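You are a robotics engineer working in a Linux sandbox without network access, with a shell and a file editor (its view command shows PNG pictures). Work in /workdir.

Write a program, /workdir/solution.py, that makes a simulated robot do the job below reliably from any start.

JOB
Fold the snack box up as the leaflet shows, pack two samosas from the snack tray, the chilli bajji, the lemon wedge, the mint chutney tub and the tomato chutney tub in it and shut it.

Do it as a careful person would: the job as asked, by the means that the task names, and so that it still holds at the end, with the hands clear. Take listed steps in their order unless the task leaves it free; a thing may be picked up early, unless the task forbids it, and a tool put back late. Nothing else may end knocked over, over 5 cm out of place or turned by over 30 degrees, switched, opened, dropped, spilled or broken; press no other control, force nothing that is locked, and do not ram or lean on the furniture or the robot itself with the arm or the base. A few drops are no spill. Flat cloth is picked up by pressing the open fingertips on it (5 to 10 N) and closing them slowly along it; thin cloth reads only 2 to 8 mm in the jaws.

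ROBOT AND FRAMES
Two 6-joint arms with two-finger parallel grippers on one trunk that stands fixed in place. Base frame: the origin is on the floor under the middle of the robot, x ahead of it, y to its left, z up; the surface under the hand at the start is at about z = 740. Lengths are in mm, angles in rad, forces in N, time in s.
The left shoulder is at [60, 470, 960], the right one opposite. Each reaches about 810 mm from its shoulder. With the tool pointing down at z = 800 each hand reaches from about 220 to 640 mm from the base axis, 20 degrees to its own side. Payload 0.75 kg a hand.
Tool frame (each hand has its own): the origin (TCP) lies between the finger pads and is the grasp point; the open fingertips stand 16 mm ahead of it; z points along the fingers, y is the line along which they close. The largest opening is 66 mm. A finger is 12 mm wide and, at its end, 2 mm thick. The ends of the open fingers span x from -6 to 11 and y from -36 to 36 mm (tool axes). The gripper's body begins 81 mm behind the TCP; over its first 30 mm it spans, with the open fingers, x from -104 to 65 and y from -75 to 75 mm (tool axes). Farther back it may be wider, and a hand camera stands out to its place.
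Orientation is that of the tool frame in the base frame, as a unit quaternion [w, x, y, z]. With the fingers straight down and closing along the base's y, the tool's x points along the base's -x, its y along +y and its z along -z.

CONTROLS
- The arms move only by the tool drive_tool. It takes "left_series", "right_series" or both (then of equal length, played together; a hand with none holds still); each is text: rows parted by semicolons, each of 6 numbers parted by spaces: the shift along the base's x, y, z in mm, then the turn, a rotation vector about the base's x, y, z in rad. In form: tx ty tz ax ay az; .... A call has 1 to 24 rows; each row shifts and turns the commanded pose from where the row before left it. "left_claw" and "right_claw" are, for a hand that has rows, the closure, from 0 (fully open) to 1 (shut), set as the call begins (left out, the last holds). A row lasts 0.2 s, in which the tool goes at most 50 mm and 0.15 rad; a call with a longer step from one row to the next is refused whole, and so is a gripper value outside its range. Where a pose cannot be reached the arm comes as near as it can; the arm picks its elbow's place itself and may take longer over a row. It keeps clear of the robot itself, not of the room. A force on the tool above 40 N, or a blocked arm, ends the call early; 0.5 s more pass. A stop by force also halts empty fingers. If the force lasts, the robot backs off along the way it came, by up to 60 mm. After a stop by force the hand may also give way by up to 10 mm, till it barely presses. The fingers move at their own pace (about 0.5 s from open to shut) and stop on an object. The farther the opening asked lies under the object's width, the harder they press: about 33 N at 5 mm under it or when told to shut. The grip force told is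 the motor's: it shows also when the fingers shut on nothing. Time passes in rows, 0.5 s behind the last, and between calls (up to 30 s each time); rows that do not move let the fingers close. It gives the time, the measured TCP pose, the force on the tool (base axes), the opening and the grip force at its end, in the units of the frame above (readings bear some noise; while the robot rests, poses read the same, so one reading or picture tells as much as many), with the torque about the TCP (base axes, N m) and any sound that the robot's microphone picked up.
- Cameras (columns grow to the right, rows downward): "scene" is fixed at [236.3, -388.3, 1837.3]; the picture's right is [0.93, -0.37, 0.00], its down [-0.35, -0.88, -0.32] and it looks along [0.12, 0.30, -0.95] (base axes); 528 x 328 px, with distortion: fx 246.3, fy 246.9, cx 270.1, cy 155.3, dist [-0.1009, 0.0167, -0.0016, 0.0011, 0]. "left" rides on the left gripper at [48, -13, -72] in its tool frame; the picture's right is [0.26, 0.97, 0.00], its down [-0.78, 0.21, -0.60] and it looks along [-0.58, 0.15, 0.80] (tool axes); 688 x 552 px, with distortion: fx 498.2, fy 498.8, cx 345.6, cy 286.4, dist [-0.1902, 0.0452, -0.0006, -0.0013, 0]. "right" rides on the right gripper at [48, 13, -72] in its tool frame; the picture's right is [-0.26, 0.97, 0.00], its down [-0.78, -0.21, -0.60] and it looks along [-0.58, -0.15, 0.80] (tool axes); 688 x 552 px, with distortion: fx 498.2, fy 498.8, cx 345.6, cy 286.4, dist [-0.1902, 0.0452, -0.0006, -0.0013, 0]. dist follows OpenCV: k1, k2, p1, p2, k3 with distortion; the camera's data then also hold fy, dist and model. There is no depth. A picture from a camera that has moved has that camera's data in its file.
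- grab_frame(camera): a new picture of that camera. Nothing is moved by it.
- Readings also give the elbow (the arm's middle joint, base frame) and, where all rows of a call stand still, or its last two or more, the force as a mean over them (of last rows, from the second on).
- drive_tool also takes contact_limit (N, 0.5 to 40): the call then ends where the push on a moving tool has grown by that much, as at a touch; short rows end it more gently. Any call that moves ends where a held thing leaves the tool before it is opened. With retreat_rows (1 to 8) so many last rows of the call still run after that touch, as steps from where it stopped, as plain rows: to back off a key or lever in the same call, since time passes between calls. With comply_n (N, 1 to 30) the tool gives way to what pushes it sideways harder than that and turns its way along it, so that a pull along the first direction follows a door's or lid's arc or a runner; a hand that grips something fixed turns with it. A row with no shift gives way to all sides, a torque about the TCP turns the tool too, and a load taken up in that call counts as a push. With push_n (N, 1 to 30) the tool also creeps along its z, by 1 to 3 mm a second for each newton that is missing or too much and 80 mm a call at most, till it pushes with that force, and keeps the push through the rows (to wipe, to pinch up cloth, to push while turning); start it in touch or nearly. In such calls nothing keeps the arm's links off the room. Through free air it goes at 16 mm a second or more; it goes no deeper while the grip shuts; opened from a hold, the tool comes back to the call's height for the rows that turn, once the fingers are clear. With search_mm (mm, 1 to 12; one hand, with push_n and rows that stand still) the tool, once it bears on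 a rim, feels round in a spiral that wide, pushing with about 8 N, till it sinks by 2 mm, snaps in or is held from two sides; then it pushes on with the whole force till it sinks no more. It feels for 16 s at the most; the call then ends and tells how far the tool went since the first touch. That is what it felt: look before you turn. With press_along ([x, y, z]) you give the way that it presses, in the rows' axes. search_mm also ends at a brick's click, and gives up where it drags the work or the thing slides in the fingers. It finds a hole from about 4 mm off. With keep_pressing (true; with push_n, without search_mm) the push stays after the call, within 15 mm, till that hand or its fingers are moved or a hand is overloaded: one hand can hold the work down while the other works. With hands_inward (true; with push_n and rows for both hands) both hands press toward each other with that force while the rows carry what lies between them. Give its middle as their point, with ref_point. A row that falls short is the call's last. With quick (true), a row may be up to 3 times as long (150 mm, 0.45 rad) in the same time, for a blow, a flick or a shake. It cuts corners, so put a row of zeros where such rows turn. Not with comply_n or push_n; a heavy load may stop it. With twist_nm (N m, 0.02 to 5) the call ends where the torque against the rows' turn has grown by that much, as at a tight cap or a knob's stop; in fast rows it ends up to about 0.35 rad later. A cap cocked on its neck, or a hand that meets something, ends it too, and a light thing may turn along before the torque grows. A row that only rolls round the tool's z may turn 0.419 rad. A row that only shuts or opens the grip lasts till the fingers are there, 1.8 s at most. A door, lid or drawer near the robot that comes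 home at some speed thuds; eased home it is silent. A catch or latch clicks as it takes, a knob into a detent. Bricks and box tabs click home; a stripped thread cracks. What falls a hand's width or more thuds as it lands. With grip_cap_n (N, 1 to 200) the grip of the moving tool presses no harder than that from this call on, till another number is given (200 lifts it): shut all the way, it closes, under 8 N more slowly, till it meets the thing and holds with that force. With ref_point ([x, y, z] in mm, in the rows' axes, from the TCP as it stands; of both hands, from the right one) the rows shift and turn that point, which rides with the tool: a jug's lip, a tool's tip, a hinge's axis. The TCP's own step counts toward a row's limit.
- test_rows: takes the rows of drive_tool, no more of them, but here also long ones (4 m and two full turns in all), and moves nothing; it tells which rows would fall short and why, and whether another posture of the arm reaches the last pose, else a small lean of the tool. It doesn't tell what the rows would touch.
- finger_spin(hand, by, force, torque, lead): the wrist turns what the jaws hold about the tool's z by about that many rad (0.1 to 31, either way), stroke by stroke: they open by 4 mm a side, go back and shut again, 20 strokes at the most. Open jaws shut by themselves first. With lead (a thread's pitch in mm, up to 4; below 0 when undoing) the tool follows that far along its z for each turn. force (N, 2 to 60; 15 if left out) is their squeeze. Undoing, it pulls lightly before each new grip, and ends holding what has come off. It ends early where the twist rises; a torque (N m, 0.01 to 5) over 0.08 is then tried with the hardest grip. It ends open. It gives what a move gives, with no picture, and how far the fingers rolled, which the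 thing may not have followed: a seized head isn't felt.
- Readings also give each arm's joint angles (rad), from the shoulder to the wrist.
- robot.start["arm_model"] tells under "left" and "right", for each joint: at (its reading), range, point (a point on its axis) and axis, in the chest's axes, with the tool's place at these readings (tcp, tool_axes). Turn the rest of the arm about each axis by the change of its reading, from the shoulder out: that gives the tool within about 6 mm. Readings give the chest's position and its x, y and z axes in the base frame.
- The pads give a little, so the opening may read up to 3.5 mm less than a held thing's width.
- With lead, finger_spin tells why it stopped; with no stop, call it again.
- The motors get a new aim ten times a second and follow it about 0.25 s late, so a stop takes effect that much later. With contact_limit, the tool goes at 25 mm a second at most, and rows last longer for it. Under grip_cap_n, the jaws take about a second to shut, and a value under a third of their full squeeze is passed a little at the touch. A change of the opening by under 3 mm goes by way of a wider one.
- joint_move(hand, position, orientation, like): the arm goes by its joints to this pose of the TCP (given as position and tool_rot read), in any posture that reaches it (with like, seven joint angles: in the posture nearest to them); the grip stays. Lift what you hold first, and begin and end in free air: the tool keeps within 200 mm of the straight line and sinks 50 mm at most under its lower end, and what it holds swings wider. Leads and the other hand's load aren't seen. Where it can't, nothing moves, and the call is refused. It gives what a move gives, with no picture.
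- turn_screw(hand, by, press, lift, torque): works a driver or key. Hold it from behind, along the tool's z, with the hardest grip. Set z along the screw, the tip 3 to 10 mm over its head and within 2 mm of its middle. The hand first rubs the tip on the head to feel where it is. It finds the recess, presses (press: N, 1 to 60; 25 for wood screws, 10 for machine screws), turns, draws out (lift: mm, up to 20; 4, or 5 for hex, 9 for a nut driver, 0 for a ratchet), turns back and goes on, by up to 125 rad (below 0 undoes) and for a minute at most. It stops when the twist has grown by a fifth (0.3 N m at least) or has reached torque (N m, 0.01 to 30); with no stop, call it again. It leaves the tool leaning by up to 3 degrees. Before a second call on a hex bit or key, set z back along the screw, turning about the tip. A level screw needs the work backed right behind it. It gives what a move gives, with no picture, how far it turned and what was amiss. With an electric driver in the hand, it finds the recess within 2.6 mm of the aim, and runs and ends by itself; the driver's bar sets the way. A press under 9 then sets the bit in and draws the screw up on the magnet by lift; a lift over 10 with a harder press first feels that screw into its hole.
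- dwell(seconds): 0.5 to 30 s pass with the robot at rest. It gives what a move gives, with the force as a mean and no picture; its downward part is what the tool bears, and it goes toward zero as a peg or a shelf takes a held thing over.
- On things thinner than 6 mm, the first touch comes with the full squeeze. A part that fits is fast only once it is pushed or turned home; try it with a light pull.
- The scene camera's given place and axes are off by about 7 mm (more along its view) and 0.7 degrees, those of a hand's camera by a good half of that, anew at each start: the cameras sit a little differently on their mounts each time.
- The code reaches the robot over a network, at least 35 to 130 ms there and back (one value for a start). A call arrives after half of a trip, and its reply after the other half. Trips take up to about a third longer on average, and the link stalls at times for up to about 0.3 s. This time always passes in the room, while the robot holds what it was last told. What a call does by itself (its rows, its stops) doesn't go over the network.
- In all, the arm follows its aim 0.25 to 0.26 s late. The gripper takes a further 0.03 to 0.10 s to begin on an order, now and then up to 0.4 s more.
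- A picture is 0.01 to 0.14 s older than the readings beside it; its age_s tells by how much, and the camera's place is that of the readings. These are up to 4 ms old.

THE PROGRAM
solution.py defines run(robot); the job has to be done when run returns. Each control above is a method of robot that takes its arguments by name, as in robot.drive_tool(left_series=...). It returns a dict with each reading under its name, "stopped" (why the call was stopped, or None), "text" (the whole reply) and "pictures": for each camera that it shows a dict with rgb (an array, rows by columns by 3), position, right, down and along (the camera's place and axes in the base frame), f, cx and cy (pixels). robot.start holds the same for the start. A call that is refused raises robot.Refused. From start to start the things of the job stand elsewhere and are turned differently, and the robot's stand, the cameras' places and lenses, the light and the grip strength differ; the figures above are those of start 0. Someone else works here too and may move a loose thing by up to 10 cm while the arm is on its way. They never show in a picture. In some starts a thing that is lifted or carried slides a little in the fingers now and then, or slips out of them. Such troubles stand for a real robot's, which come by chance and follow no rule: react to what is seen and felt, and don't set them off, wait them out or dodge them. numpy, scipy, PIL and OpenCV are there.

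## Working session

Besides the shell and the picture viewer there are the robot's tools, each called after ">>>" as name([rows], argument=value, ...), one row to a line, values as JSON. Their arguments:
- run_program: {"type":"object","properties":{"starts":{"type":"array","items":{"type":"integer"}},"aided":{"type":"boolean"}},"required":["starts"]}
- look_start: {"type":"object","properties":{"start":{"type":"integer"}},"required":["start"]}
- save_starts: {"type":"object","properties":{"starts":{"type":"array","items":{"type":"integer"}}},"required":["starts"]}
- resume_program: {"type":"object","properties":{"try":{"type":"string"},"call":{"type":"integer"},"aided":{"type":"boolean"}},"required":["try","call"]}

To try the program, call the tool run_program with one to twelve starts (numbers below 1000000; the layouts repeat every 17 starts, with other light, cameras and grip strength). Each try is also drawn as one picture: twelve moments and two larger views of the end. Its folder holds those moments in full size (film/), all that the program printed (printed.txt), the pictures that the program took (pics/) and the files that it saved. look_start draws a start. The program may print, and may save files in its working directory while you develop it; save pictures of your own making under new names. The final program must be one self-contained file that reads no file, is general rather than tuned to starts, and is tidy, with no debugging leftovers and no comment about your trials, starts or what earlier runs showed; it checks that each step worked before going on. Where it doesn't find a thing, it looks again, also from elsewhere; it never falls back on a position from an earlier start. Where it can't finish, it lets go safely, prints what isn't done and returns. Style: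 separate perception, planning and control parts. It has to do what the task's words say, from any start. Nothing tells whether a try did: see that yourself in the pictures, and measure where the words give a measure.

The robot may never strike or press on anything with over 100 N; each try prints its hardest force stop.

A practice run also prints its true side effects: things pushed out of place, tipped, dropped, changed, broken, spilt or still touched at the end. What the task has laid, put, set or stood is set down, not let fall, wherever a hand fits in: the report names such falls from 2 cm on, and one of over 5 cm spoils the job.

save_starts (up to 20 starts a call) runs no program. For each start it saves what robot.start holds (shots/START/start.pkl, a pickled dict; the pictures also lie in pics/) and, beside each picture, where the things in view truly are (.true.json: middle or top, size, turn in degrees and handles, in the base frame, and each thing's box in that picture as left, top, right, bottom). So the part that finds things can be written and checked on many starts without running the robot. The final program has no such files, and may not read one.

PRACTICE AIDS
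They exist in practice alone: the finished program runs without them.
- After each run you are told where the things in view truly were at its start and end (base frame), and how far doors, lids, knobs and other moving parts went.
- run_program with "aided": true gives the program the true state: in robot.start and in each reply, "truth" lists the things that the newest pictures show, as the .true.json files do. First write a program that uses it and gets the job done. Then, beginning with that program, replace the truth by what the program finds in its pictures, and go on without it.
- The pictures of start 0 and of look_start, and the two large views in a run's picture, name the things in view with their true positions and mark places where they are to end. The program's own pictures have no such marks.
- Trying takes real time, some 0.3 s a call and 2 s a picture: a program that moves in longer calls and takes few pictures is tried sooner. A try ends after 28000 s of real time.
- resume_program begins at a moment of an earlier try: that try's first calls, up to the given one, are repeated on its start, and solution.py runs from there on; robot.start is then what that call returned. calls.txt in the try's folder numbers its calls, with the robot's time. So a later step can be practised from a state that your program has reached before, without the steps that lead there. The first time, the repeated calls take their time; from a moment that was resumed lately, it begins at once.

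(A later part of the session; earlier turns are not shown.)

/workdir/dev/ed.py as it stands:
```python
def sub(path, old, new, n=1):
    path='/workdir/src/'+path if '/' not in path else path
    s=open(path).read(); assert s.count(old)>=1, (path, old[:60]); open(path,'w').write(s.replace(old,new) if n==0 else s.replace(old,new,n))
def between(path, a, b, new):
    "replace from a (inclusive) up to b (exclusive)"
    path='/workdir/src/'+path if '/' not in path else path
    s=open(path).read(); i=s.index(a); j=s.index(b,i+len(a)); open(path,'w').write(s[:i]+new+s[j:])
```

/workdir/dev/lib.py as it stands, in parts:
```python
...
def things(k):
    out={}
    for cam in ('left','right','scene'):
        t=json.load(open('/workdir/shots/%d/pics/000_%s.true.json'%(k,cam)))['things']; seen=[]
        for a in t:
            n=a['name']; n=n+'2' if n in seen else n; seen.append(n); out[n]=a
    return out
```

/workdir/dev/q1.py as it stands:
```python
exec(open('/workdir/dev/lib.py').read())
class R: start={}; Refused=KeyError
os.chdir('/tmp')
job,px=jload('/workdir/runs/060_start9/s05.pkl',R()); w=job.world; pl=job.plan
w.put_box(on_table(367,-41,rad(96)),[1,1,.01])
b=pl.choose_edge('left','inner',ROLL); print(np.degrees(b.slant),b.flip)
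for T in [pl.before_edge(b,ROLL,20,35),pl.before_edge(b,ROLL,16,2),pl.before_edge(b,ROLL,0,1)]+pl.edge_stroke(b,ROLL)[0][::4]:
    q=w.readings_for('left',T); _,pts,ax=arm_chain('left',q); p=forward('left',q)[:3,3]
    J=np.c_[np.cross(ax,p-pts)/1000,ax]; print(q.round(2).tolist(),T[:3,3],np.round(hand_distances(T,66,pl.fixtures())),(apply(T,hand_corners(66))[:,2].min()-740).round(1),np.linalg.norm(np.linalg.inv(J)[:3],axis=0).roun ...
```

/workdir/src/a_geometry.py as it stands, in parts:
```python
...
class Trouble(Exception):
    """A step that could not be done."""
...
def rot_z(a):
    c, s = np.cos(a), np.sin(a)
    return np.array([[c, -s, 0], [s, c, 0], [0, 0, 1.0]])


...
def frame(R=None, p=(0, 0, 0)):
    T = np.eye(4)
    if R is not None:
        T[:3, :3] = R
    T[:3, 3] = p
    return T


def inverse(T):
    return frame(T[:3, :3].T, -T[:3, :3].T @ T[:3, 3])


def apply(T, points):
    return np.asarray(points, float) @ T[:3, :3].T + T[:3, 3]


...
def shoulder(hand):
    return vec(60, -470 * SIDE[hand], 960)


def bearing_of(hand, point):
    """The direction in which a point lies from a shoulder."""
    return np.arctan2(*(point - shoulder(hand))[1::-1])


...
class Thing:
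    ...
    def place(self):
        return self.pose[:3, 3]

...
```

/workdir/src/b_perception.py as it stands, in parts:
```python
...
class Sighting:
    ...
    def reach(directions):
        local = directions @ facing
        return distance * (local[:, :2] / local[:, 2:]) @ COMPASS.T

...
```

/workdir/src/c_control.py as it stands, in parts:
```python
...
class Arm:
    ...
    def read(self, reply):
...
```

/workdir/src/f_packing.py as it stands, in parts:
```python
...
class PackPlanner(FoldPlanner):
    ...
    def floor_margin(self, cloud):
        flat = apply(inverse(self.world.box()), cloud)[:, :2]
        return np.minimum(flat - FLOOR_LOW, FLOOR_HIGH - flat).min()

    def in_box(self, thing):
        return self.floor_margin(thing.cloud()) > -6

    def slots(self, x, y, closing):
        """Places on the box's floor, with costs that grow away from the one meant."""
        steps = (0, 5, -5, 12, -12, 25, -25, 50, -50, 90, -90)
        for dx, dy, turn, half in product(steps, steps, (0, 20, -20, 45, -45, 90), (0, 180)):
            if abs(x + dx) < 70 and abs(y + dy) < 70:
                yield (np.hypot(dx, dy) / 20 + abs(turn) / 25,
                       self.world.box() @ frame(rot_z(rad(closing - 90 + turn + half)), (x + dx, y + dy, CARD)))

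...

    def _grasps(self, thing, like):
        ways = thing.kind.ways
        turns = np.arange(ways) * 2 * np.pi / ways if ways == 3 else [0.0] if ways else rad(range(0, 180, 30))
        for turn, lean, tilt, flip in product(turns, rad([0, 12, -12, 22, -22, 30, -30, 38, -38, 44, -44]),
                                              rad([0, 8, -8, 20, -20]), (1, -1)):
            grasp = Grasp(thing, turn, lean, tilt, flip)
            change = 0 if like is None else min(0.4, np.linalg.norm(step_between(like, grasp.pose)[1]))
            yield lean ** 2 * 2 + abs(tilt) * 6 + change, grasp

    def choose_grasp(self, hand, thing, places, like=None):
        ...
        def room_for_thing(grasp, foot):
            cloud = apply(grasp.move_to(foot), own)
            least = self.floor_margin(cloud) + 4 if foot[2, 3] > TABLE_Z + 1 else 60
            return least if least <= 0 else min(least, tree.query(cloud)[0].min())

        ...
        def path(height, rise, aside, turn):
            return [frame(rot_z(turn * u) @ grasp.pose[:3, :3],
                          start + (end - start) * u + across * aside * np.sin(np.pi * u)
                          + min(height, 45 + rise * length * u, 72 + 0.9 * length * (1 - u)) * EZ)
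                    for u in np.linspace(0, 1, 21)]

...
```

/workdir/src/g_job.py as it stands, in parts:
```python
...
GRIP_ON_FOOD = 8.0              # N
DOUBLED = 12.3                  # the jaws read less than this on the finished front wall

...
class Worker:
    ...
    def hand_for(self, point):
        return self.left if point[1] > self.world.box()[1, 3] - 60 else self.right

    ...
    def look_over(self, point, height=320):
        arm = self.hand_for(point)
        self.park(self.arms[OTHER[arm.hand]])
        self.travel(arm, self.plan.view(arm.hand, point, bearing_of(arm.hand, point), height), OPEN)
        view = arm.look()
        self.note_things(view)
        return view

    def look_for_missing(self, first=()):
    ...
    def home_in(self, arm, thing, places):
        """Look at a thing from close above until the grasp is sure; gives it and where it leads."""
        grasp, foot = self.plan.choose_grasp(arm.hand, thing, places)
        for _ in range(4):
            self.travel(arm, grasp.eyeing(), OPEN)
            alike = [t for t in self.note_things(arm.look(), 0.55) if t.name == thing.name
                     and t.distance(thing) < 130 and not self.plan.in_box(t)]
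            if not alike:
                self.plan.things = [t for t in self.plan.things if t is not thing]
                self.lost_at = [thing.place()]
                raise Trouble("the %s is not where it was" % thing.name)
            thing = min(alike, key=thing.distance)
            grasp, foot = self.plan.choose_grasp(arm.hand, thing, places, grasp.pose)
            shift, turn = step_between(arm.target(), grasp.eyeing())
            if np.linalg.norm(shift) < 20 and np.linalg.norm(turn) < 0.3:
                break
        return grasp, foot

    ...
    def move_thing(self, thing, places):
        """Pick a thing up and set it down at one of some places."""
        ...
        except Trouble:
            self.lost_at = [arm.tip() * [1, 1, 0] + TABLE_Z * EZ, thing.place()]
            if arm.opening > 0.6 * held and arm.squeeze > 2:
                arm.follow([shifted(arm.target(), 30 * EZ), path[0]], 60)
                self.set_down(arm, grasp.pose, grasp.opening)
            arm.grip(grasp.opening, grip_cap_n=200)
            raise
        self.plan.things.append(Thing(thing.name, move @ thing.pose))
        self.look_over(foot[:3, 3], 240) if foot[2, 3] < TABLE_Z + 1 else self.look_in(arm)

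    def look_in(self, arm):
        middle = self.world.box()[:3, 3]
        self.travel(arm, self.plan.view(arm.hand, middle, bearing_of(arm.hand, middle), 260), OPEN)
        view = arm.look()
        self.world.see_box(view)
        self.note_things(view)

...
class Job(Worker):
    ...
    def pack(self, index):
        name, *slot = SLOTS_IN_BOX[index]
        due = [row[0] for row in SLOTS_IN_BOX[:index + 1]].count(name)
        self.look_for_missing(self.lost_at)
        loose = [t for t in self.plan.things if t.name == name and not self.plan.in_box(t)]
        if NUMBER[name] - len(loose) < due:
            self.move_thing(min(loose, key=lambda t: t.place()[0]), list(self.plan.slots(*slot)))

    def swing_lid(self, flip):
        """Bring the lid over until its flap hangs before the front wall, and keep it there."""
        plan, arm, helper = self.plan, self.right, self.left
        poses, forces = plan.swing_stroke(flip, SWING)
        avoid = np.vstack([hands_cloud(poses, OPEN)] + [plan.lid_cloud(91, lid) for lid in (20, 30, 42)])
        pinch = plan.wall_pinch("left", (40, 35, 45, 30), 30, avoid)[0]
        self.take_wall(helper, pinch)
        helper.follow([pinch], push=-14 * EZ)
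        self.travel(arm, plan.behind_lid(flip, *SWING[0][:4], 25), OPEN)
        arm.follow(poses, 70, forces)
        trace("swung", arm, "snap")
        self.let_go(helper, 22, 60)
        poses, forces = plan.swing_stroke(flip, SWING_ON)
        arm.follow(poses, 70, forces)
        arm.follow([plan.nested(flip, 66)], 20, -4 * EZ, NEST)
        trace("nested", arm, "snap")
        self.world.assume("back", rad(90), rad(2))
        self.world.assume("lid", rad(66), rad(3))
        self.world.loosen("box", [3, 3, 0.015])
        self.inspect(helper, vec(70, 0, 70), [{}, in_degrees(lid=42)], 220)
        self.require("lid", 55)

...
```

```bash
cd /workdir; python - <<'E'
exec(open('/workdir/dev/lib.py').read())
for k in range(17):
    t=things(k); s=''
    for n,a in t.items():
        m=n.rstrip('2')
        if m in KINDS:
            p=np.array(a['centre']); hand='right' if 'tub' in m else 'left'
            d=np.linalg.norm((p-shoulder(hand))[:2]); b=np.degrees(bearing_of(hand,p))
            per=60 if m==SAMOSA else 180
            off=(a['yaw']-b+per/2)%per-per/2
            s+=' %s(%d,%d) %d/%+d'%(m[:3],p[0],p[1],d,off) if hand=='left' else ' %s %d'%(m[:3],d)
    print(k,s)
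E
grep -h -e "best move the" -e gripped runs/060_start{0,5}/dbg.txt runs/065_start2/dbg.txt | cut -c1-100
```

```text
0  sam(375,326) 346/-9 sam(430,365) 384/-18 chi(450,465) 390/+56 lem(500,437) 441/+70 min 371 tom 410
1  sam(437,501) 378/-6 sam(504,510) 445/-7 chi(371,423) 314/+36 lem(340,472) 280/+37 min 421 tom 354
2  sam(589,349) 542/+0 sam(558,410) 501/-6 chi(684,313) 643/-28 lem(648,268) 621/-14 min 320 tom 444
3  sam(325,375) 281/-19 sam(324,443) 265/+26 chi(395,302) 374/-42 lem(343,276) 343/-24 min 230 tom 302
4  sam(682,363) 631/-5 sam(749,357) 698/-5 chi(601,301) 566/+32 lem(581,356) 533/+37 min 473 tom 484
5  sam(574,366) 524/-21 sam(581,299) 548/-14 chi(497,433) 438/-58 lem(546,463) 486/-52 min 318 tom 279
6  sam(391,365) 347/-22 sam(333,399) 282/-25 chi(490,386) 438/+1 lem(485,329) 447/+18 min 218 tom 327
7  sam(406,247) 411/+4 sam(456,292) 434/-3 chi(467,393) 414/+72 lem(519,370) 469/+84 min 567 tom 296
8  sam(569,425) 510/-22 sam(505,446) 445/-24 chi(412,405) 357/+12 lem(405,462) 345/+13 min 583 tom 267
9  sam(375,367) 331/+10 sam(406,426) 348/+0 chi(400,268) 395/-67 lem(342,271) 345/-52 min 498 tom 316
10  sam(577,458) 517/-24 sam(594,393) 539/-17 chi(678,337) 632/-43 lem(634,300) 598/-29 min 302 tom 319
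11  sam(528,332) 487/+1 sam(499,393) 445/-5 chi(405,432) 347/-38 lem(442,476) 382/-35 min 358 tom 605
12  sam(465,308) 436/-23 sam(520,270) 501/-21 chi(621,283) 591/+3 lem(611,227) 602/+18 min 476 tom 431
13  sam(488,349) 444/-1 sam(555,342) 511/-2 chi(405,290) 389/+40 lem(387,345) 350/+43 min 506 tom 362
14  sam(583,335) 540/-4 sam(650,324) 607/-5 chi(498,280) 477/+34 lem(483,336) 443/+38 min 336 tom 527
15  sam(492,417) 435/-11 sam(559,407) 502/-10 chi(408,360) 364/+29 lem(392,415) 336/+31 min 304 tom 488
16  sam(508,491) 448/+27 sam(519,424) 461/-24 chi(598,361) 548/-48 lem(551,329) 510/-34 min 293 tom 279
[25] best move the mint chutney tub room 7 cost 1.24
[27] best move the mint chutney tub room 7 cost 1.33
[32] gripped r [-386. -115.    7.] lag [ 0.3 -1.   1.3] ex [ 0. -0.  2.] w 45.2 sq 7
[429] best move the samosa room 7 cost 0.00
[431] best move the samosa room 7 cost 0.01
[437] gripped l [311.  29.   4.] lag [-0.2 -0.7 -0.8] ex [-0. -1. -4.] w 49.8 sq 6
[447] best move the samosa room 7 cost 0.00
[449] best move the samosa room 7 cost 0.00
[455] gripped l [356. -34.   4.] lag [-0.6 -1.9 -0.7] ex [-0. -1. -3.] w 51.0 sq 8
[465] best move the chilli bajji room 6 cost 0.00
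[467] best move the chilli bajji room 6 cost 0.01
[472] gripped l [452. -53.   5.] lag [ 0.1 -1.8  1. ] ex [ 1. -1.  1.] w 26.2 sq 7
[482] best move the lemon wedge room 7 cost 0.00
[484] best move the lemon wedge room 7 cost 0.00
[489] gripped l [ 427. -104.    4.] lag [-0.4 -0.2 -0.7] ex [-0. -1. -3.] w 22.3 sq 9
[499] best move the mint chutney tub room 7 cost 0.00
[501] best move the mint chutney tub room 7 cost 0.03
[508] gripped r [-420. -153.    7.] lag [-0.7 -1.7  1.4] ex [-1.  1.  2.] w 45.2 sq 8
[517] best move the tomato chutney tub room 7 cost 0.00
[519] best move the tomato chutney tub room 7 cost 0.07
[524] gripped r [-491.  -83.    7.] lag [-0.5 -0.3  1.4] ex [-0. -1.  0.] w 45.1 sq 8
[67] best move the tomato chutney tub room 7 cost 2.97
[69] best move the tomato chutney tub room 7 cost 3.03
[73] gripped r [-365.  137.    7.] lag [ 0.8 -0.1  0.6] ex [-0.  0.  2.] w 45.3 sq 8
[454] best move the samosa room 7 cost 0.00
[456] best move the samosa room 7 cost 0.00
[461] gripped l [ 392. -109.    4.] lag [-0.5 -0.1 -0.7] ex [ 0. -0. -3.] w 51.3 sq 6
[471] best move the samosa room 7 cost 0.09
[473] best move the samosa room 7 cost 0.10
[477] gripped l [ 318. -140.    6.] lag [ 1.   2.4 -1.2] ex [ 0.  2. -2.] w 49.9 sq 7
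[488] best move the chilli bajji room 7 cost 0.09
[490] best move the chilli bajji room 7 cost 0.10
[494] gripped l [439. -23.   6.] lag [1.9 1.3 0.7] ex [1. 2. 2.] w 26.8 sq 7
[503] best move the lemon wedge room 7 cost 0.00
[506] best move the lemon wedge room 7 cost 0.03
[511] gripped l [482. -63.   4.] lag [-2.3 -0.2 -0.3] ex [-0.  0. -2.] w 22.2 sq 7
[522] best move the mint chutney tub room 7 cost 0.00
[524] best move the mint chutney tub room 7 cost 0.14
[528] gripped r [-485.  -71.    6.] lag [-0.1 -0.9  2.3] ex [0. 2. 8.] w 44.9 sq 7
[539] best move the tomato chutney tub room 7 cost 0.00
[541] best move the tomato chutney tub room 7 cost 0.06
[546] gripped r [-473. -177.    6.] lag [-1.9 -1.1  2.2] ex [-1.  0.  3.] w 1.0 sq 0
[558] best move the tomato chutney tub room 6 cost 0.00
[560] best move the tomato chutney tub room 6 cost 0.24
[562] best move the tomato chutney tub room 6 cost 0.24
[566] gripped r [-504. -125.    6.] lag [-0.3 -2.   2.2] ex [0. 0. 4.] w 44.8 sq 7
[375] best move the samosa room 7 cost 0.00
[377] best move the samosa room 7 cost 0.01
[384] gripped l [ 386. -142.    5.] lag [-0.5 -0.8 -1.4] ex [-0.  0. -3.] w 49.7 sq 7
[394] best move the samosa room 6 cost 0.09
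[396] best move the samosa room 6 cost 0.10
[403] gripped l [ 326. -173.    6.] lag [ 0.  -0.2 -1. ] ex [ 0.  0. -2.] w 50.0 sq 5
[413] best move the chilli bajji room 7 cost 0.54
[416] best move the chilli bajji room 7 cost 0.56
[422] gripped l [ 287. -283.    8.] lag [-0.7  1.7  0.1] ex [0. 2. 1.] w 26.3 sq 8
[433] best move the lemon wedge room 7 cost 0.69
[435] best move the lemon wedge room 7 cost 0.71
[442] gripped l [ 240. -246.    5.] lag [ 1.9 -0.4 -0.7] ex [ 1.  2. -1.] w 22.0 sq 9
[452] best move the mint chutney tub room 7 cost 0.00
[454] best move the mint chutney tub room 7 cost 0.18
[459] gripped r [-511.   12.    7.] lag [-0.9 -3.1  0.9] ex [-1. -0.  1.] w 44.8 sq 7
[469] best move the tomato chutney tub room 7 cost 0.00
[471] best move the tomato chutney tub room 7 cost 0.02
[476] gripped r [-487. -117.    7.] lag [ 0.9 -0.6  0.9] ex [0. 1. 2.] w 44.9 sq 8
```

```bash
cd /workdir; cat src/b_perception.py
```

```text
# ======================================================================================
# Perception
# ======================================================================================

class View:
    """One picture, with the maps that the fits use."""

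    def __init__(self, camera, picture, q=None, opening=OPEN):
        self.camera, self.q, self.opening = camera, q, opening
        self.lens = Lens(picture)
        self.rgb = np.asarray(picture["rgb"])
        smooth = cv2.GaussianBlur(self.rgb.astype(np.float32), (0, 0), 0.8)
        self.smooth = smooth
        self.tan = np.log((smooth[..., 0] + 25) / (smooth[..., 2] + 25))
        self.light = np.log(smooth.mean(2) + 25)
        size = 3 if camera == "scene" else 9
        dark = (smooth.max(2) < 62) & (self.tan < 0.3)
        dark = cv2.morphologyEx(dark.astype(np.uint8), cv2.MORPH_OPEN, np.ones((size, size)))
        self.hidden = cv2.dilate(dark, np.ones((size + 2, size + 2)))


def sample(image, pixels, order=1):
    return map_coordinates(image, [pixels[..., 1], pixels[..., 0]], order=order, mode="nearest")


def strongest_steps(response, count):
    """Sub-pixel places (from the middle) and heights of the highest peaks in each row."""
    middle = response[:, 1:-1]
    peaks = np.where((middle >= response[:, :-2]) & (middle > response[:, 2:]), middle, 0)
    best = np.argsort(-peaks, axis=1)[:, :count]
    a, b, c = (np.take_along_axis(response, best + k, 1) for k in (0, 1, 2))
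    place = best + 1 - response.shape[1] // 2 + np.clip(
        0.5 * (a - c) / np.minimum(a - 2 * b + c, -1e-9), -0.5, 0.5)
    return place, np.take_along_axis(peaks, best, 1)


def nominal_mount(hand):
    s = SIDE[hand]
    along = unit([-0.5775, -0.153 * s, 0.802])
    right = vec(-0.256 * s, 0.9667, 0)
    right = unit(right - along * (along @ right))
    return frame(np.array([right, np.cross(along, right), along]).T, [48.4, 12.8 * s, -72.3])


def finger_edges(opening):
    """Points on the fingers' outlines (tool frame), directions along them and into them."""
    points, along, into = [], [], []
    for s in (-1, 1):
        def at(x, y, z):
            return vec(x, s * (opening / 2 + y), z)
        for a, b, first, last in ((at(-1.05, 0, 16), at(-21.15, 5.5, -40), 0.1, 0.9),
                                  (at(8.7, 2, 16), at(16.05, 17.5, -20), 0.06, 0.75),
                                  (at(8.7, 0, 16), at(-1.05, 0, 16), 0.2, 0.8)):
            for u in np.linspace(first, last, 10):
                p = a + u * (b - a)
                points.append(p)
                along.append(unit(b - a))
                into.append(at(2, 2 + 0.15 * (16 - p[2]), p[2] - 6) - p)
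    return np.array(points), np.array(along), np.array(into)


def outline_samples(spacing):
    """Points round every panel: panel, flat place, outward direction, weight, and if on a crease."""
    rows = []
    shapes = [(name, p.outline, {*p.creased, len(p.outline) - 1}, True) for name, p in PANELS.items()]
    for name, outline, creased, solid in shapes + [("floor", slot, (), False) for slot in SLOTS]:
        for i, (a, b) in enumerate(zip(outline, np.roll(outline, -1, 0))):
            length = np.linalg.norm(b - a)
            if length < 8:
                continue
            out = vec(b[1] - a[1], a[0] - b[0]) / length
            if inside_polygon(((a + b) / 2 + out * 0.5)[None], outline)[0] == solid:
                out = -out
            count = max(2, int(length / spacing / (1 + (i in creased))))
            for u in np.linspace(2.5 / length, 1 - 2.5 / length, count):
                rows.append((name, a + u * (b - a), out, min(1.0, 4 / count), i in creased))
    return [np.array(column) for column in zip(*rows)]


EDGE_PANEL, EDGE_PLACE, EDGE_OUT, EDGE_WEIGHT, EDGE_CREASED = outline_samples(6.0)


class World:
    """A Kalman filter over the box, its creases, the arms' errors and the cameras' mounts."""

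    LOCAL = vec(0.8, 0.8, 0.8, 0.003, 0.003, 0.003)     # what the arm model leaves unexplained

    def __init__(self, scene_picture):
        spreads = {"box": [300, 300, 3], "scene": [7, 7, 10, 0.012, 0.012, 0.012]}
        for hand in HANDS:
            spreads[hand, "joints"] = rad([1, 1, 1, 2.5, 2.5, 3])
            spreads[hand, "stand"] = [1.5, 1.5, 1.2, 0.002, 0.002, 0.002]
            spreads[hand, "local"] = self.LOCAL
            spreads[hand, "mount"] = [3.5, 3.5, 3.5, 0.005, 0.005, 0.005]
        spreads.update({name: [1e-4] for name in CREASES})
        self.at, first = {}, 0
        for key, spread in spreads.items():
            self.at[key] = slice(first, first + len(spread))
            first += len(spread)
        self.x = np.zeros(first)
        self.P = np.diag(np.concatenate(list(spreads.values())) ** 2)
        self.scene = given_camera_pose(scene_picture)
        self.last_seen_from = {}
        self.locked = set()             # creases that the tabs hold fast

    # ---- what the state says ---------------------------------------------------------

    def _nudge(self, key):
        v = self.x[self.at[key]]
        return frame(rot(v[3:]), v[:3])

    def _stand(self, hand):
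        middle = frame(p=(420, 0, TABLE_Z))
        return middle @ self._nudge((hand, "stand")) @ inverse(middle)

    def box(self):
        x, y, yaw = self.x[self.at["box"]]
        return frame(rot_z(yaw), (x, y, TABLE_Z))

    def angle(self, name):
        return self.x[self.at[name]][0]

    def angles(self):
        return {name: self.angle(name) for name in CREASES}

    def frames(self, **angles):
        """The panels' frames; some creases may be given other angles."""
        return panel_frames(self.box(), {**self.angles(), **angles})

    def spread(self, key):
        return np.sqrt(np.diag(self.P)[self.at[key]])

    def tool(self, hand, q):
        """Where the tool truly is when the joints read q."""
        return (self._stand(hand) @ forward(hand, q + self.x[self.at[hand, "joints"]])
                @ self._nudge((hand, "local")))

    def readings_for(self, hand, T):
        """What the joints read when the tool truly is at T (None out of reach)."""
        q = joints_for(hand, inverse(self._stand(hand)) @ T @ inverse(self._nudge((hand, "local"))))
        return None if q is None else q - self.x[self.at[hand, "joints"]]

    def mount(self, hand):
        v, nominal = self.x[self.at[hand, "mount"]], nominal_mount(hand)
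        return frame(rot(v[3:]) @ nominal[:3, :3], nominal[:3, 3] + v[:3])

    def camera(self, view):
        if view.camera == "scene":
            v = self.x[self.at["scene"]]
            return frame(rot(v[3:]) @ self.scene[:3, :3], self.scene[:3, 3] + v[:3])
        return self.tool(view.camera, view.q) @ self.mount(view.camera)

    # ---- changes that the robot knows of ---------------------------------------------

    def assume(self, key, value, spread):
        at = self.at[key]
        self.x[at] = value
        self.P[at, :] = 0
        self.P[:, at] = 0
        self.P[at, at] = np.diag(np.atleast_1d(spread) ** 2.0)

    def put_box(self, T, spread):
        self.assume("box", [*T[:2, 3], yaw_of(T)], spread)

    @contextmanager
    def supposing(self, box=None, **angles):
        """For a while, take the box or some of its creases to be elsewhere."""
        state = self.x.copy()
        if box is not None:
            self.x[self.at["box"]] = [*box[:2, 3], yaw_of(box)]
        for name, angle in angles.items():
            self.x[self.at[name]] = angle
        try:
            yield
        finally:
            self.x = state

    def loosen(self, key, spread):
        self.P[self.at[key], self.at[key]] += np.diag(np.atleast_1d(spread) ** 2.0)

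    def jostle(self):
        """The box has been handled: it and its loose panels may have shifted a little."""
        self.loosen("box", [1.5, 1.5, 0.008])
        for name in set(CREASES) - self.locked:
            self.loosen(name, rad(1.5 if 0.1 < abs(self.angle(name)) else 0.3))

    def _arm_moved(self, view):
        T, before = forward(view.camera, view.q), self.last_seen_from.get(view.camera)
        self.last_seen_from[view.camera] = T
        if before is not None:
            shift, turn = step_between(before, T)
            keep = 0.95 * np.exp(-np.linalg.norm(shift) / 200 - np.linalg.norm(turn))
            at = self.at[view.camera, "local"]
            self.x[at] *= keep
            self.P[at, :] *= keep
            self.P[:, at] *= keep
            self.loosen((view.camera, "local"), self.LOCAL * np.sqrt(1 - keep ** 2))

    # ---- derivatives -----------------------------------------------------------------

    def _camera_jacobian(self, view, points, gradient):
        """Change of gradient . (point as the camera sees it) with each state."""
        J = np.zeros((len(points), len(self.x)))

        def rigid(key, centre, axes):
            J[:, self.at[key]] = -np.c_[gradient @ axes, np.cross(points - centre, gradient) @ axes]

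        eye = self.camera(view)[:3, 3]
        if view.camera == "scene":
            rigid("scene", eye, np.eye(3))
            return J
        hand = view.camera
        tool, joints, axes = arm_chain(hand, view.q + self.x[self.at[hand, "joints"]])
        rigid((hand, "stand"), vec(420, 0, TABLE_Z), np.eye(3))
        rigid((hand, "local"), tool[:3, 3], tool[:3, :3])
        rigid((hand, "mount"), eye, tool[:3, :3])
        J[:, self.at[hand, "joints"]] = -np.array(
            [np.cross(points - p, gradient) @ a for p, a in zip(joints, axes)]).T
        return J

    def _box_jacobian(self, frames, panels, points, gradient):
        J = np.zeros((len(points), len(self.x)))
        J[:, self.at["box"]] = np.c_[gradient[:, :2],
                                     np.cross(points - frames["floor"][:3, 3], gradient)[:, 2]]
        for name in set(panels):
            rows = panels == name
            for crease in lineage(name):
                T, panel = frames[crease], PANELS[crease]
                J[rows, self.at[crease].start] = (
                    np.cross(points[rows] - apply(T, panel.pivot), gradient[rows])
                    @ (T[:3, :3] @ panel.axis))
        return J

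    # ---- fitting edges ---------------------------------------------------------------

    def _fit(self, measure, widest, guess=0.0):
        """Iterated update from edge searches; gives the last search and which points agree."""
        x0, P0 = self.x.copy(), self.P.copy()
        self.x = x0 + guess
        found = None
        for reach in [r for r in (60, 40, 26, 16, 10, 6, 4) if r <= widest]:
            found = measure(P0, reach)
            if found is None:
                self.x = x0
                return None, None
            J, places, heights, noise, weight = (found[k] for k in
                                                 ("J", "places", "heights", "noise", "weight"))
            start = self.x.copy()
            for tolerance in (reach / 2, reach / 4, reach / 6):
                miss = places - (J @ (self.x - start))[:, None]
                scale = np.maximum(noise, tolerance)[:, None]
                belief = heights / (1 + (miss / scale) ** 2)
                pick = belief.argmax(1)[:, None]
                w = weight * np.take_along_axis(belief, pick, 1)[:, 0] / scale[:, 0] ** 2
                target = np.take_along_axis(places, pick, 1)[:, 0] + J @ (start - x0)
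                P = np.linalg.solve(np.eye(len(x0)) + P0 @ (J.T * w) @ J, P0)
                self.x = x0 + P @ (J.T @ (w * target))
        self.P = (P + P.T) / 2
        miss = abs(places - (J @ (self.x - start))[:, None])
        return found, ((miss < 2 * noise[:, None]) & (heights > 0.3)).any(1)

    @staticmethod
    def _across(view, Q, along, outward):
        """Pixels of edge points (camera frame), outward normals and their gradients."""
        uv = view.lens.pixels(Q)
        tangent = view.lens.pixels(Q + 0.3 * along) - uv
        normal = np.c_[-tangent[:, 1], tangent[:, 0]]
        normal /= np.maximum(np.linalg.norm(normal, axis=1, keepdims=True), 1e-9)
        side = (normal * (view.lens.pixels(Q + 0.3 * outward) - uv)).sum(1)
        normal *= np.where(side < 0, -1, 1)[:, None]
        gradient = np.array([((view.lens.pixels(Q + 0.1 * e) - uv) * normal).sum(1) / 0.1
                             for e in np.eye(3)]).T
        return uv, normal, gradient

    def see_fingers(self, view):
        """Find the camera's place on the hand from the fingers' outlines; gives the share seen."""
        hand = view.camera
        points, along, into = finger_edges(view.opening)

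        def measure(_, reach):
            C = self.mount(hand)
            R = C[:3, :3]
            uv, normal, gradient = self._across(view, apply(inverse(C), points), along @ R, -into @ R)
            line = uv[:, None] + np.arange(-reach, reach + 1)[None, :, None] * normal[:, None]
            profile = sample(view.light, line)
            darkest = np.percentile(sample(view.light, uv), 10)
            response = np.gradient(profile, axis=1) * (np.roll(profile, 3, 1) < darkest + 0.7)
            places, heights = strongest_steps(response, 3)
            gradient = gradient @ R.T
            J = np.zeros((len(points), len(self.x)))
            J[:, self.at[hand, "mount"]] = -np.c_[gradient, np.cross(points - C[:3, 3], gradient)]
            return dict(J=J, places=places, heights=np.clip(heights / 0.1 - 0.3, 0, 1),
                        noise=np.full(len(points), 0.6), weight=np.full(len(points), 0.3))

        dark = np.clip(view.light - np.percentile(view.light, 8), 0, 0.6)

        def contrast(shift):
            Q = apply(inverse(shifted(self.mount(hand), shift)), [points, points + 0.3 * into])
            edge, inside = view.lens.pixels(Q)
            step = 12 * (inside - edge) / np.linalg.norm(inside - edge, axis=1, keepdims=True)
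            return (sample(dark, edge - step) - sample(dark, edge + step)).sum()

        guess = np.zeros(len(self.x))
        guess[self.at[hand, "mount"]][:3] = max(product(range(-12, 13, 2), repeat=3), key=contrast)
        _, agree = self._fit(measure, 26, guess)
        return agree.mean()

    def covered(self, view):
        """Mask of the part of a picture that the robot itself covers."""
        if view.camera == "scene":
            return view.hidden
        mask = np.zeros(view.light.shape, np.uint8)
        to_camera = inverse(self.mount(view.camera))
        for s in (-1, 1):
            corners = FINGER * [1, s, 1] + [0, s * view.opening / 2, 0]
            pairs = (corners[:, None] + corners[None]).reshape(-1, 3) / 2
            uv = view.lens.pixels(apply(to_camera, pairs))
            cv2.fillConvexPoly(mask, cv2.convexHull(np.clip(uv, -2000, 2000).astype(np.int32)), 1)
        return cv2.dilate(mask, np.ones((9, 9)))

    def _box_edges(self, view, frames):
        """The edges that this view should show, each on the face turned to the camera."""
        C = self.camera(view)
        eye = C[:3, 3]
        points, outward, along = (np.zeros((len(EDGE_PANEL), 3)) for _ in range(3))
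        facing = np.zeros(len(EDGE_PANEL))
        for name, T in frames.items():
            rows = EDGE_PANEL == name
            count = rows.sum()
            height = apply(inverse(T), eye)[2] - CARD / 2
            points[rows] = apply(T, np.c_[EDGE_PLACE[rows], np.full(count, CARD * (height > 0))])
            outward[rows] = np.c_[EDGE_OUT[rows], np.zeros(count)] @ T[:3, :3].T
            along[rows] = np.cross(T[:3, 2], outward[rows])
            facing[rows] = abs(height) / np.linalg.norm(points[rows] - eye, axis=1)
        Q = apply(inverse(C), points)
        ok = view.lens.shows(Q) & (facing > 0.12)
        ok[ok] = ray_hits(frames, eye, (points - 0.3 * outward - eye)[ok]).min(0) > 1 - 2 / Q[ok, 2]
        if not ok.any():
            return None
        R = C[:3, :3]
        uv, normal, gradient = self._across(view, Q[ok], along[ok] @ R, outward[ok] @ R)
        per_mm = view.lens.focal[0] / Q[ok, 2]
        beyond = view.lens.rays(uv + normal * np.where(EDGE_CREASED[ok], 1.2 * per_mm, 3 * per_mm + 1)[:, None])
        on_card = np.isfinite(ray_hits(frames, eye, beyond @ R.T).min(0))
        further = view.lens.rays(uv + normal * 6 * per_mm[:, None])
        keep = ~EDGE_CREASED[ok] | ~(on_card | np.isfinite(ray_hits(frames, eye, further @ R.T).min(0)))
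        edges = dict(panels=EDGE_PANEL[ok], points=points[ok], uv=uv, normal=normal,
                     gradient=gradient @ R.T, on_card=on_card, weight=EDGE_WEIGHT[ok],
                     noise=np.hypot(0.4, np.where(on_card | EDGE_CREASED[ok], 0.8, 0.4) * per_mm))
        return {key: value[keep] for key, value in edges.items()} if keep.any() else None

    def see_box(self, view, states=({},), spread=rad(5)):
        """Update from a picture; of several states of the creases, take on the one it bears out."""
        if view.camera != "scene":
            self._arm_moved(view)
        x0, P0, tried = self.x, self.P, []
        for state in states:
            self.x, self.P = x0.copy(), P0.copy()
            for name, angle in state.items():
                self.assume(name, angle, spread)
            tried.append((self._fit_box(view), self.x, self.P))
        sighting, self.x, self.P = max(tried, key=lambda one: one[0].support())
        return sighting

    def _fit_box(self, view):
        """Fit the box's edges, unless they disagree with the model; gives a Sighting."""
        hidden = view.hidden | self.covered(view)

        def measure(P0, reach):
            frames = self.frames()
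            e = self._box_edges(view, frames)
            if e is None:
                return None
            J = (self._camera_jacobian(view, e["points"], e["gradient"])
                 + self._box_jacobian(frames, e["panels"], e["points"], e["gradient"]))
            offsets = np.arange(-reach, reach + 1)
            line = e["uv"][:, None] + offsets[None, :, None] * e["normal"][:, None]
            free = (sample(hidden, line, 0) == 0) & (line > 1).all(2) & (line < view.lens.size - 2).all(2)
            tan_drop = -np.gradient(sample(view.tan, line), axis=1) / 0.06
            light_step = abs(np.gradient(sample(view.light, line), axis=1)) / 0.05
            response = np.where(e["on_card"][:, None], light_step * (reach <= 6), tan_drop)
            expected = np.sqrt(((J @ P0) * J).sum(1))
            response *= free & (abs(offsets) <= 3.5 * expected[:, None] + 4)
            places, heights = strongest_steps(response, 3)
            e.update(J=J, places=places, heights=np.clip(heights - 0.4, 0, 1),
                     weight=e["weight"] * np.where(e["on_card"], 0.3, 1),
                     clear=free[:, max(0, reach - 3):reach + 4].all(1))
            return e

        x0, P0, tried = self.x.copy(), self.P.copy(), []
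        loose = np.zeros(len(x0), bool)
        for key in ["box"] + CREASES:
            loose[self.at[key]] = True
        doubt = np.sqrt(np.diag(P0)) * loose
        doubt[self.at["box"]] += [2, 2, 0.008]
        draws = np.random.default_rng(0).normal(size=(4, len(x0)))
        for widen, guess in [(0, 0.0), (2.5, 0.0)] + [(2.5, 1.5 * doubt * draw) for draw in draws]:
            self.x, self.P = x0.copy(), P0 + np.diag((widen * doubt) ** 2)
            sighting = Sighting(*self._fit(measure, 10 if view.camera == "scene" else 60, guess))
            tried.append((sighting.share() - 0.08 * (widen > 0), self.x, self.P, sighting))
            if sighting.share() > 0.75 or sighting.sought() < 12:
                break
        _, self.x, self.P, sighting = max(tried, key=lambda one: one[0])
        if sighting.share() < 0.55:
            self.x, self.P = x0, P0
        return sighting


class Sighting:
    """Which of the box's edge points a picture should show, and which it does."""

    def __init__(self, edges, agree):
        self.edges, self.agree = edges, agree

    def _count(self, panel, only_found):
        if self.edges is None:
            return 0
        rows = self.edges["clear"] & (~self.edges["on_card"] if panel is None
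                                      else self.edges["panels"] == panel)
        return int((rows & (self.agree | (not only_found))).sum())

    def sought(self, panel=None):
        return self._count(panel, False)

    def share(self, panel=None):
        return self._count(panel, True) / (self.sought(panel) + 1)

    def support(self):
        return 3 * self._count(None, True) - 2 * self.sought()

    def fails(self):
        return self.sought() >= 20 and self.share() < 0.55


def find_box(world, view, yaws):
    """How well the box, folded as it is, fits the scene picture, and its coarse pose."""
    cell, half = 5.0, 84
    tan, seen, X, Y = plan_view(world, view, view.tan, TABLE_Z + CARD, cell, (450, 0), (1400, 1800))
    low, high = np.percentile(tan[seen & (abs(X - 450) < 220) & (abs(Y) < 420)], [15, 94])
    evidence = np.clip((tan - (low + high) / 2) / (high - low) * 4, -1, 1) * seen
    eye = world.camera(view)[:3, 3] - world.box()[:3, 3]

    def draw(yaw):
        shape = np.zeros((2 * half + 1,) * 2, np.uint8)
        for name, T in panel_frames(frame(rot_z(yaw)), world.angles()).items():
            corners = apply(T, np.c_[PANELS[name].outline, np.zeros(len(PANELS[name].outline))])
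            corners = (eye + (corners - eye) * eye[2] / (eye[2] - corners[:, 2:]))[:, :2] / cell + half
            cv2.fillPoly(shape, [np.round(corners * 16).astype(np.int32)], 1, shift=4)
        ring = cv2.dilate(shape, np.ones((9, 9))) - shape
        return 1.3 * shape - cv2.erode(shape, np.ones((9, 9))) - 1.3 * ring

    return best_match(evidence.astype(np.float32), X, Y, yaws, draw, half)


# ---- food, tubs, tray and leaflet ----------------------------------------------------

COMPASS = _ring(1, 0, 24)[:, :2]


def plan_view(world, view, image, height, cell, middle=(500, 0), size=(900, 1500)):
    """A map of a picture as if seen from straight above, and the places of its cells."""
    X, Y = np.meshgrid(*(np.arange(m - s / 2, m + s / 2, cell) for m, s in zip(middle, size)))
    Q = apply(inverse(world.camera(view)), np.stack([X, Y, np.full(X.shape, height)], -1))
    uv = view.lens.pixels(Q)
    seen = view.lens.shows(Q, 1) & (sample(world.covered(view), uv, 0) == 0)
    return sample(image, uv).astype(np.float32), seen, X, Y


def best_match(evidence, X, Y, yaws, draw, half):
    """The score and the pose at which a pattern, drawn for each yaw, fits a map best."""
    best = (-np.inf, None)
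    for yaw in yaws:
        template = draw(yaw).astype(np.float32)
        score = cv2.matchTemplate(evidence, template / abs(template).sum(), cv2.TM_CCORR)
        row, col = np.unravel_index(score.argmax(), score.shape)
        if score[row, col] > best[0]:
            best = score[row, col], frame(rot_z(yaw), (X[0, col + half], Y[row + half, 0], TABLE_Z))
    return best


def pattern_axes(yaw, half, cell):
    """For the cells of a square pattern, their places along and across a direction."""
    x, y = np.meshgrid(*[np.arange(-half, half + 1) * cell] * 2)
    return x * np.cos(yaw) + y * np.sin(yaw), y * np.cos(yaw) - x * np.sin(yaw)


def find_leaflet(world, views):
    """The middle of the leaflet's front foot, x pointing behind it: a long pale edge."""
    cell, half, evidence = 5.0, 52, 0
    for view in views:
        blue, seen, X, Y = plan_view(world, view, np.log(view.smooth[..., 2] + 25), TABLE_Z, cell,
                                     (630, 0), (700, 1100))
        blue = cv2.morphologyEx(blue * (X > 580), cv2.MORPH_CLOSE, np.ones((5, 15))) + blue * (X <= 580)
        evidence = evidence + np.clip(blue - np.median(blue[seen]) - 0.17, -0.15, 0.15) * seen

    def draw(yaw):
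        behind, aside = pattern_axes(yaw, half, cell)
        face = (abs(behind - 20) < 20) & (abs(aside) < LEAFLET[1] / 2)
        return 2.0 * face - ((abs(behind - 5) < 35) & (abs(aside) < LEAFLET[1] / 2 + 40))

    return best_match(evidence.astype(np.float32), X, Y, rad(np.arange(-36, 37, 3)), draw, half)[1]


def find_tray(world, views, food):
    """The tray's pose, from the outline that runs round the food."""
    cell, half, total, count = 3.0, 54, 0, 0
    middle = np.mean([thing.place()[:2] for thing in food], 0)
    for view in views:
        light, seen, X, Y = plan_view(world, view, view.light, TABLE_Z + 10, cell, middle, (420, 420))
        seen = cv2.erode(seen.astype(np.uint8), np.ones((3, 3)))
        total = total + np.clip(np.hypot(*np.gradient(light)), 0, 0.1) * seen
        count = count + seen
    evidence = ((total - 0.03 * count) / np.maximum(count, 1)).astype(np.float32)

    def draw(yaw):
        along, across = pattern_axes(yaw, half, cell)
        beyond = np.maximum(abs(along) - TRAY[0] / 2, abs(across) - TRAY[1] / 2)
        return (abs(beyond + 3) < 4.5) - 0.7 * (abs(beyond - 9) < 4.5)

    return best_match(evidence, X, Y, rad(np.arange(0, 180, 3)), draw, half)[1]


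def things_coloured(red, yellow):
    """The things that have a colour, given as log red/green and log green/blue over the table's."""
    if red < -0.25:
        return [MINT]
    if red > 0.75:
        return [TOMATO]
    if red + yellow < 0.52 or red > 0.42:
        return []
    return [LEMON] if red < 0.17 + 0.03 * yellow else [SAMOSA, BAJJI]


def colour_patches(view):
    """Outlines of the strongly coloured patches in a picture, with the things they may be."""
    log = np.log(view.smooth + 12)
    red, yellow = log[..., 0] - log[..., 1], log[..., 1] - log[..., 2]
    grey = (view.hidden == 0) & (red + yellow < 0.35)
    if grey.mean() > 0.03:
        red, yellow = red - np.median(red[grey]), yellow - np.median(yellow[grey])
    masks = [(red < -0.1) & (yellow > 0.25), red > 0.45, red > 0.7]
    masks += [(abs(red - 0.28) < 0.27) & (red + yellow > least) for least in (0.33, 0.5, 0.68, 0.82)]
    for mask in masks:
        mask = cv2.morphologyEx(mask.astype(np.uint8), cv2.MORPH_OPEN, np.ones((3, 3)))
        _, labels = cv2.connectedComponents(mask)
        for outline in cv2.findContours(mask, cv2.RETR_EXTERNAL, cv2.CHAIN_APPROX_NONE)[0]:
            if len(outline) > 40:
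                patch = labels == labels[outline[0, 0, 1], outline[0, 0, 0]]
                yield things_coloured(np.median(red[patch]), np.median(yellow[patch])), outline[:, 0]


def fit_thing(name, C, rays, hidden):
    """Lay a thing's shape on an outline, given as rays from the camera at C; some are hidden."""
    kind, foot = KINDS[name], TABLE_Z + (0 if KINDS[name] is TUB else 3.5)
    sight = unit(rays.mean(0))
    if sight[2] > -0.4:
        return None
    distance = (foot + 12 - C[2, 3]) / sight[2]
    middle, facing = C[:3, 3] + sight * distance, oriented(sight, EY)

    def reach(directions):
        local = directions @ facing
        return distance * (local[:, :2] / local[:, 2:]) @ COMPASS.T

    extent = reach(rays)
    shown = extent[~hidden].max(0, initial=-1e3) > extent.max(0) - 0.3
    shown &= extent[hidden].max(0, initial=-1e3) < extent.max(0) - 1.5
    if shown.mean() < 0.5 or not 14 < extent.max() < 62:
        return None

    def pose(v):
        return frame(rot_z(v[2]), (v[0], v[1], foot))

    def misses(v):
        miss = reach(apply(pose(v), kind.points) - C[:3, 3]).max(0) + v[3] - extent.max(0)
        return np.r_[np.where(shown, miss, np.minimum(miss, 0)), 2 * v[3]]

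    yaws = np.arange(0, 2 * np.pi / kind.ways, 0.26) if kind.ways else [0.0]
    first = sorted((vec(*middle[:2], yaw, 0) for yaw in yaws), key=lambda v: misses(v).std())[:3]
    fit = min((least_squares(misses, v, x_scale=[1, 1, 0.03, 1], diff_step=1e-4, max_nfev=12)
               for v in first), key=lambda f: f.cost)
    return Thing(name, pose(fit.x), np.sqrt(2 * fit.cost / shown.sum()), shown.mean())


def find_things(world, view):
    """The food and the tubs that a hand's picture shows."""
    C = world.camera(view)
    blocked = cv2.dilate(world.covered(view), np.ones((5, 5)))
    blocked[:3] = blocked[-3:] = blocked[:, :3] = blocked[:, -3:] = 1
    fits = []
    for names, outline in colour_patches(view):
        rays, hidden = view.lens.rays(outline) @ C[:3, :3].T, blocked[outline[:, 1], outline[:, 0]] > 0
        fits += [fit_thing(name, C, rays, hidden) for name in names]
    things = []
    for thing in sorted(filter(None, fits), key=lambda t: (t.misfit + 0.3) / t.whole ** 2):
        if thing.misfit < 2.0 * thing.whole and all(thing.distance(t) > 24 for t in things):
            things.append(thing)
    return things
```

```bash
cd /workdir; python - <<'E'
import sys; sys.path.insert(0,'dev')
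from ed import *
sub('src/f_packing.py','''    def slots(self, x, y, closing):''','''    def within_walls(self, foot):
        return self.floor_margin(foot[None, :3, 3]) > 0

    def slots(self, x, y, closing):''')
sub('src/f_packing.py','''    def _grasps(self, thing, like):''','''    def places_nearer(self, hand, thing):
        """Places for a thing that lies far out: on what it lies on now, but in easier reach."""
        def rim_margin(point):
            return (TRAY[:2] / 2 - abs(apply(inverse(self.tray), point)[:2])).min()

        outward = rot_z(bearing_of(hand, thing.place()))
        for nearer, aside, turn in product(range(50, 191, 20), range(-80, 81, 20), rad([0, 180])):
            point = thing.place() + outward @ [-nearer, aside, 0]
            if rim_margin(point) > 34 if rim_margin(thing.place()) > 0 else rim_margin(point) < -45:
                yield (abs(nearer - 110) + abs(aside)) / 150, frame(outward @ rot_z(turn), point)

    def _grasps(self, thing, like):''')
sub('src/f_packing.py','rad([0, 8, -8, 20, -20])','rad([0, 8, -8])')
sub('src/f_packing.py','if foot[2, 3] > TABLE_Z + 1 else 60','if self.within_walls(foot) else 60')
sub('src/g_job.py','''        self.look_over(foot[:3, 3], 240) if foot[2, 3] < TABLE_Z + 1 else self.look_in(arm)
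''','''        if self.plan.within_walls(foot):
            self.look_in(arm)
        else:
            self.look_over(foot[:3, 3], 240)
''')
between('src/g_job.py','        self.look_for_missing(self.lost_at)\n','    def swing_lid','''        for _ in range(4):
            self.look_for_missing(self.lost_at)
            loose = [t for t in self.plan.things if t.name == name and not self.plan.in_box(t)]
            if NUMBER[name] - len(loose) >= due:
                return
            thing = min(loose, key=lambda t: t.place()[0])
            hand = self.hand_for(thing.place()).hand
            far_out = np.linalg.norm((thing.place() - shoulder(hand))[:2]) > EASY_REACH
            self.move_thing(thing, list(self.plan.places_nearer(hand, thing) if far_out else self.plan.slots(*slot)))
        raise Trouble("the %s does not lie in the box" % name)

''')
sub('src/g_job.py','DOUBLED = 12.3','EASY_REACH = 660.0              # from a shoulder; what lies farther is first brought nearer\nDOUBLED = 12.3')
E
dev/lg.sh 060_start9 149 205 220; sed -n 166,180p runs/060_start9/calls.txt | cut -c1-330; python dev/q1.py; python dev/dry.py 4 -v | tr '<' '\n' | tail -8
```

```text
[149] ==== STEP 5 fold the front wall up and over wall 592 cpu 11
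[149] best make room for the work room 9 cost 0.52
[149] bring [365. -40.] 96.0
[149] best take hold of the box room 20 cost 0.00
[152] pinch r [-58.  99.  24.] lag [-2.2  1.8 -1.2] ex [-1.  1.  0.] w 1.8 sq 33
[159] look l 128/145 at 366 -43 96 err 2.3 6.1 0.7 top=-2 side+=83 | Rside=86
[162] look r 148/153 at 367 -42 96 err 3.7 5.3 0.8  | 
[163] best make room for the work room 9 cost 0.00
[163] best get under the blank's end room 13 cost 0.00
[165] look l 100/113 at 367 -41 96 err 3.7 5.6 0.8  | 
[166] best take hold of the box room 23 cost 0.25
[168] look l 32/36 at 376 -44 96 err 0.1 -3.3 0.7 top=-5 inner=5 | 
[172] pinch r [-62. 109.  21.] lag [-1.9 -1.7  0.2] ex [-2. -0.  1.] w 1.9 sq 34
[174]    ! stopped in row 3 (left hand): the force on the tool passed its limit at 47 N (the readings are from after the stop); the commanded pose is now the mea
[176] TROUBLE an arm was held up (stopped in row 3 (left hand): the force on the tool passed its limit at 47 N (the readings are from after the stop); the commanded pose is now the measured one)
[187] look l 163/178 at 363 -40 96 err 4.3 5.4 0.8 inner=-1 side+=76 fear+=91 | Rside=78
[190] look r 149/159 at 363 -40 96 err 4.4 4.8 0.9 f=3 | 
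[191] best make room for the work room 9 cost 0.00
[191] best get under the blank's end room 12 cost 0.00
[193] look l 103/114 at 363 -40 96 err 4.4 4.9 0.8  | 
[194] best take hold of the box room 0 cost 0.43
[196] look l 32/35 at 370 -43 96 err 0.8 -2.1 0.8 f=-0 inner=6 | 
[200] pinch r [-63. 109.  21.] lag [-1.2 -0.4 -0.2] ex [-2.  1.  1.] w 1.8 sq 34
[202]    ! stopped in row 3 (left hand): the force on the tool passed its limit at 50 N (the readings are from after the stop); the commanded pose is now the mea
[204] TROUBLE an arm was held up (stopped in row 3 (left hand): the force on the tool passed its limit at 50 N (the readings are from after the stop); the commanded pose is now the measured one)
166 436.6 s drive_tool
167 439.8 s drive_tool
168 439.9 s grab_frame
169 442.2 s drive_tool
170 446.2 s drive_tool
171 448.2 s drive_tool
172 449.3 s drive_tool
173 451.1 s drive_tool
174 452.2 s drive_tool
175 453.1 s joint_move
176 453.9 s joint_move
177 454.8 s drive_tool
178 455.6 s drive_tool
179 457.6 s drive_tool
180 458.4 s drive_tool
0.0 -1
[0.65, 0.43, 2.09, 1.18, 0.47, -0.33] [350.7 147.3 810. ] [36. 32.] 36.8 [2.8 3.4 4.1 6.5 2.  7.3]
[0.66, 0.53, 2.08, 1.35, 0.44, -0.52] [351.1 143.3 777. ] [13. 17.] 3.8 [2.8 3.4 4.1 7.4 1.6 8. ]
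[0.69, 0.55, 2.03, 1.32, 0.43, -0.45] [352.8 127.4 776. ] [19. 18.] 2.8 [2.7 3.4 4.2 7.5 1.6 8.1]
[0.69, 0.55, 2.03, 1.33, 0.43, -0.46] [352.8 127.4 775. ] [18. 17.] 1.8 [2.7 3.4 4.2 7.5 1.6 8.1]
[0.85, 0.53, 1.69, 0.19, 0.73, 0.78] [356.1  96.1 821.6] [40. 40.] 57.6 [2.3 3.3 4.9 0.9 3.3 2.8]
[0.95, 0.69, 1.29, 0.04, 1.08, 1.0] [362.   40.3 846.6] [40. 40.] 87.1 [2.  3.7 6.4 0.2 3.8 2. ]
[1.0, 0.91, 0.89, -0.02, 1.34, 1.08] [366.3  -0.6 840.2] [40. 40.] 84.2 [1.8 5.1 9.7 0.  5.2 1.8]
[1.01, 0.94, 0.87, -0.02, 1.34, 1.08] [366.6  -3.8 830.7] [40. 40.] 74.7 [1.8 5.2 9.9 0.  5.3 1.8]
[1.01, 1.03, 0.8, -0.02, 1.32, 1.09] [367.8 -15.1 802.5] [40. 40.] 46.5 [ 1.7  5.8 11.2  0.   5.9  1.7]
10> hold the box down(20,0.1); look at the work(15,0.0); turn the wing(25,0.3); squeeze a wing(40,0.0); turn the wing(25,0.1); turn the flap(22,0.0) 
11> move the samosa(5,0.1); carry the samosa(10,1.6); look at the work(15,0.0) 
12> move the samosa(6,1.6); carry the samosa(12,0.7); look at the work(15,0.0); move the samosa(5,0.3); carry the samosa(12,1.7) 
13> move the chilli bajji(7,0.0); carry the chilli bajji(12,2.2); look at the work(15,0.0) 
14> move the lemon wedge(7,0.0); carry the lemon wedge(12,2.0); look at the work(15,0.0) 
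15> move the mint chutney (7,0.0); carry the mint chutney(12,4.1); look at the work(15,0.0) 
16> move the tomato chutne(7,0.0); carry the tomato chutn(12,4.0); look at the work(15,0.0) 
17> look at the work(15,0.0); swing the lid(39,0.0); tuck the flap in(40,0.0); take hold of the box(7,0.2)
```

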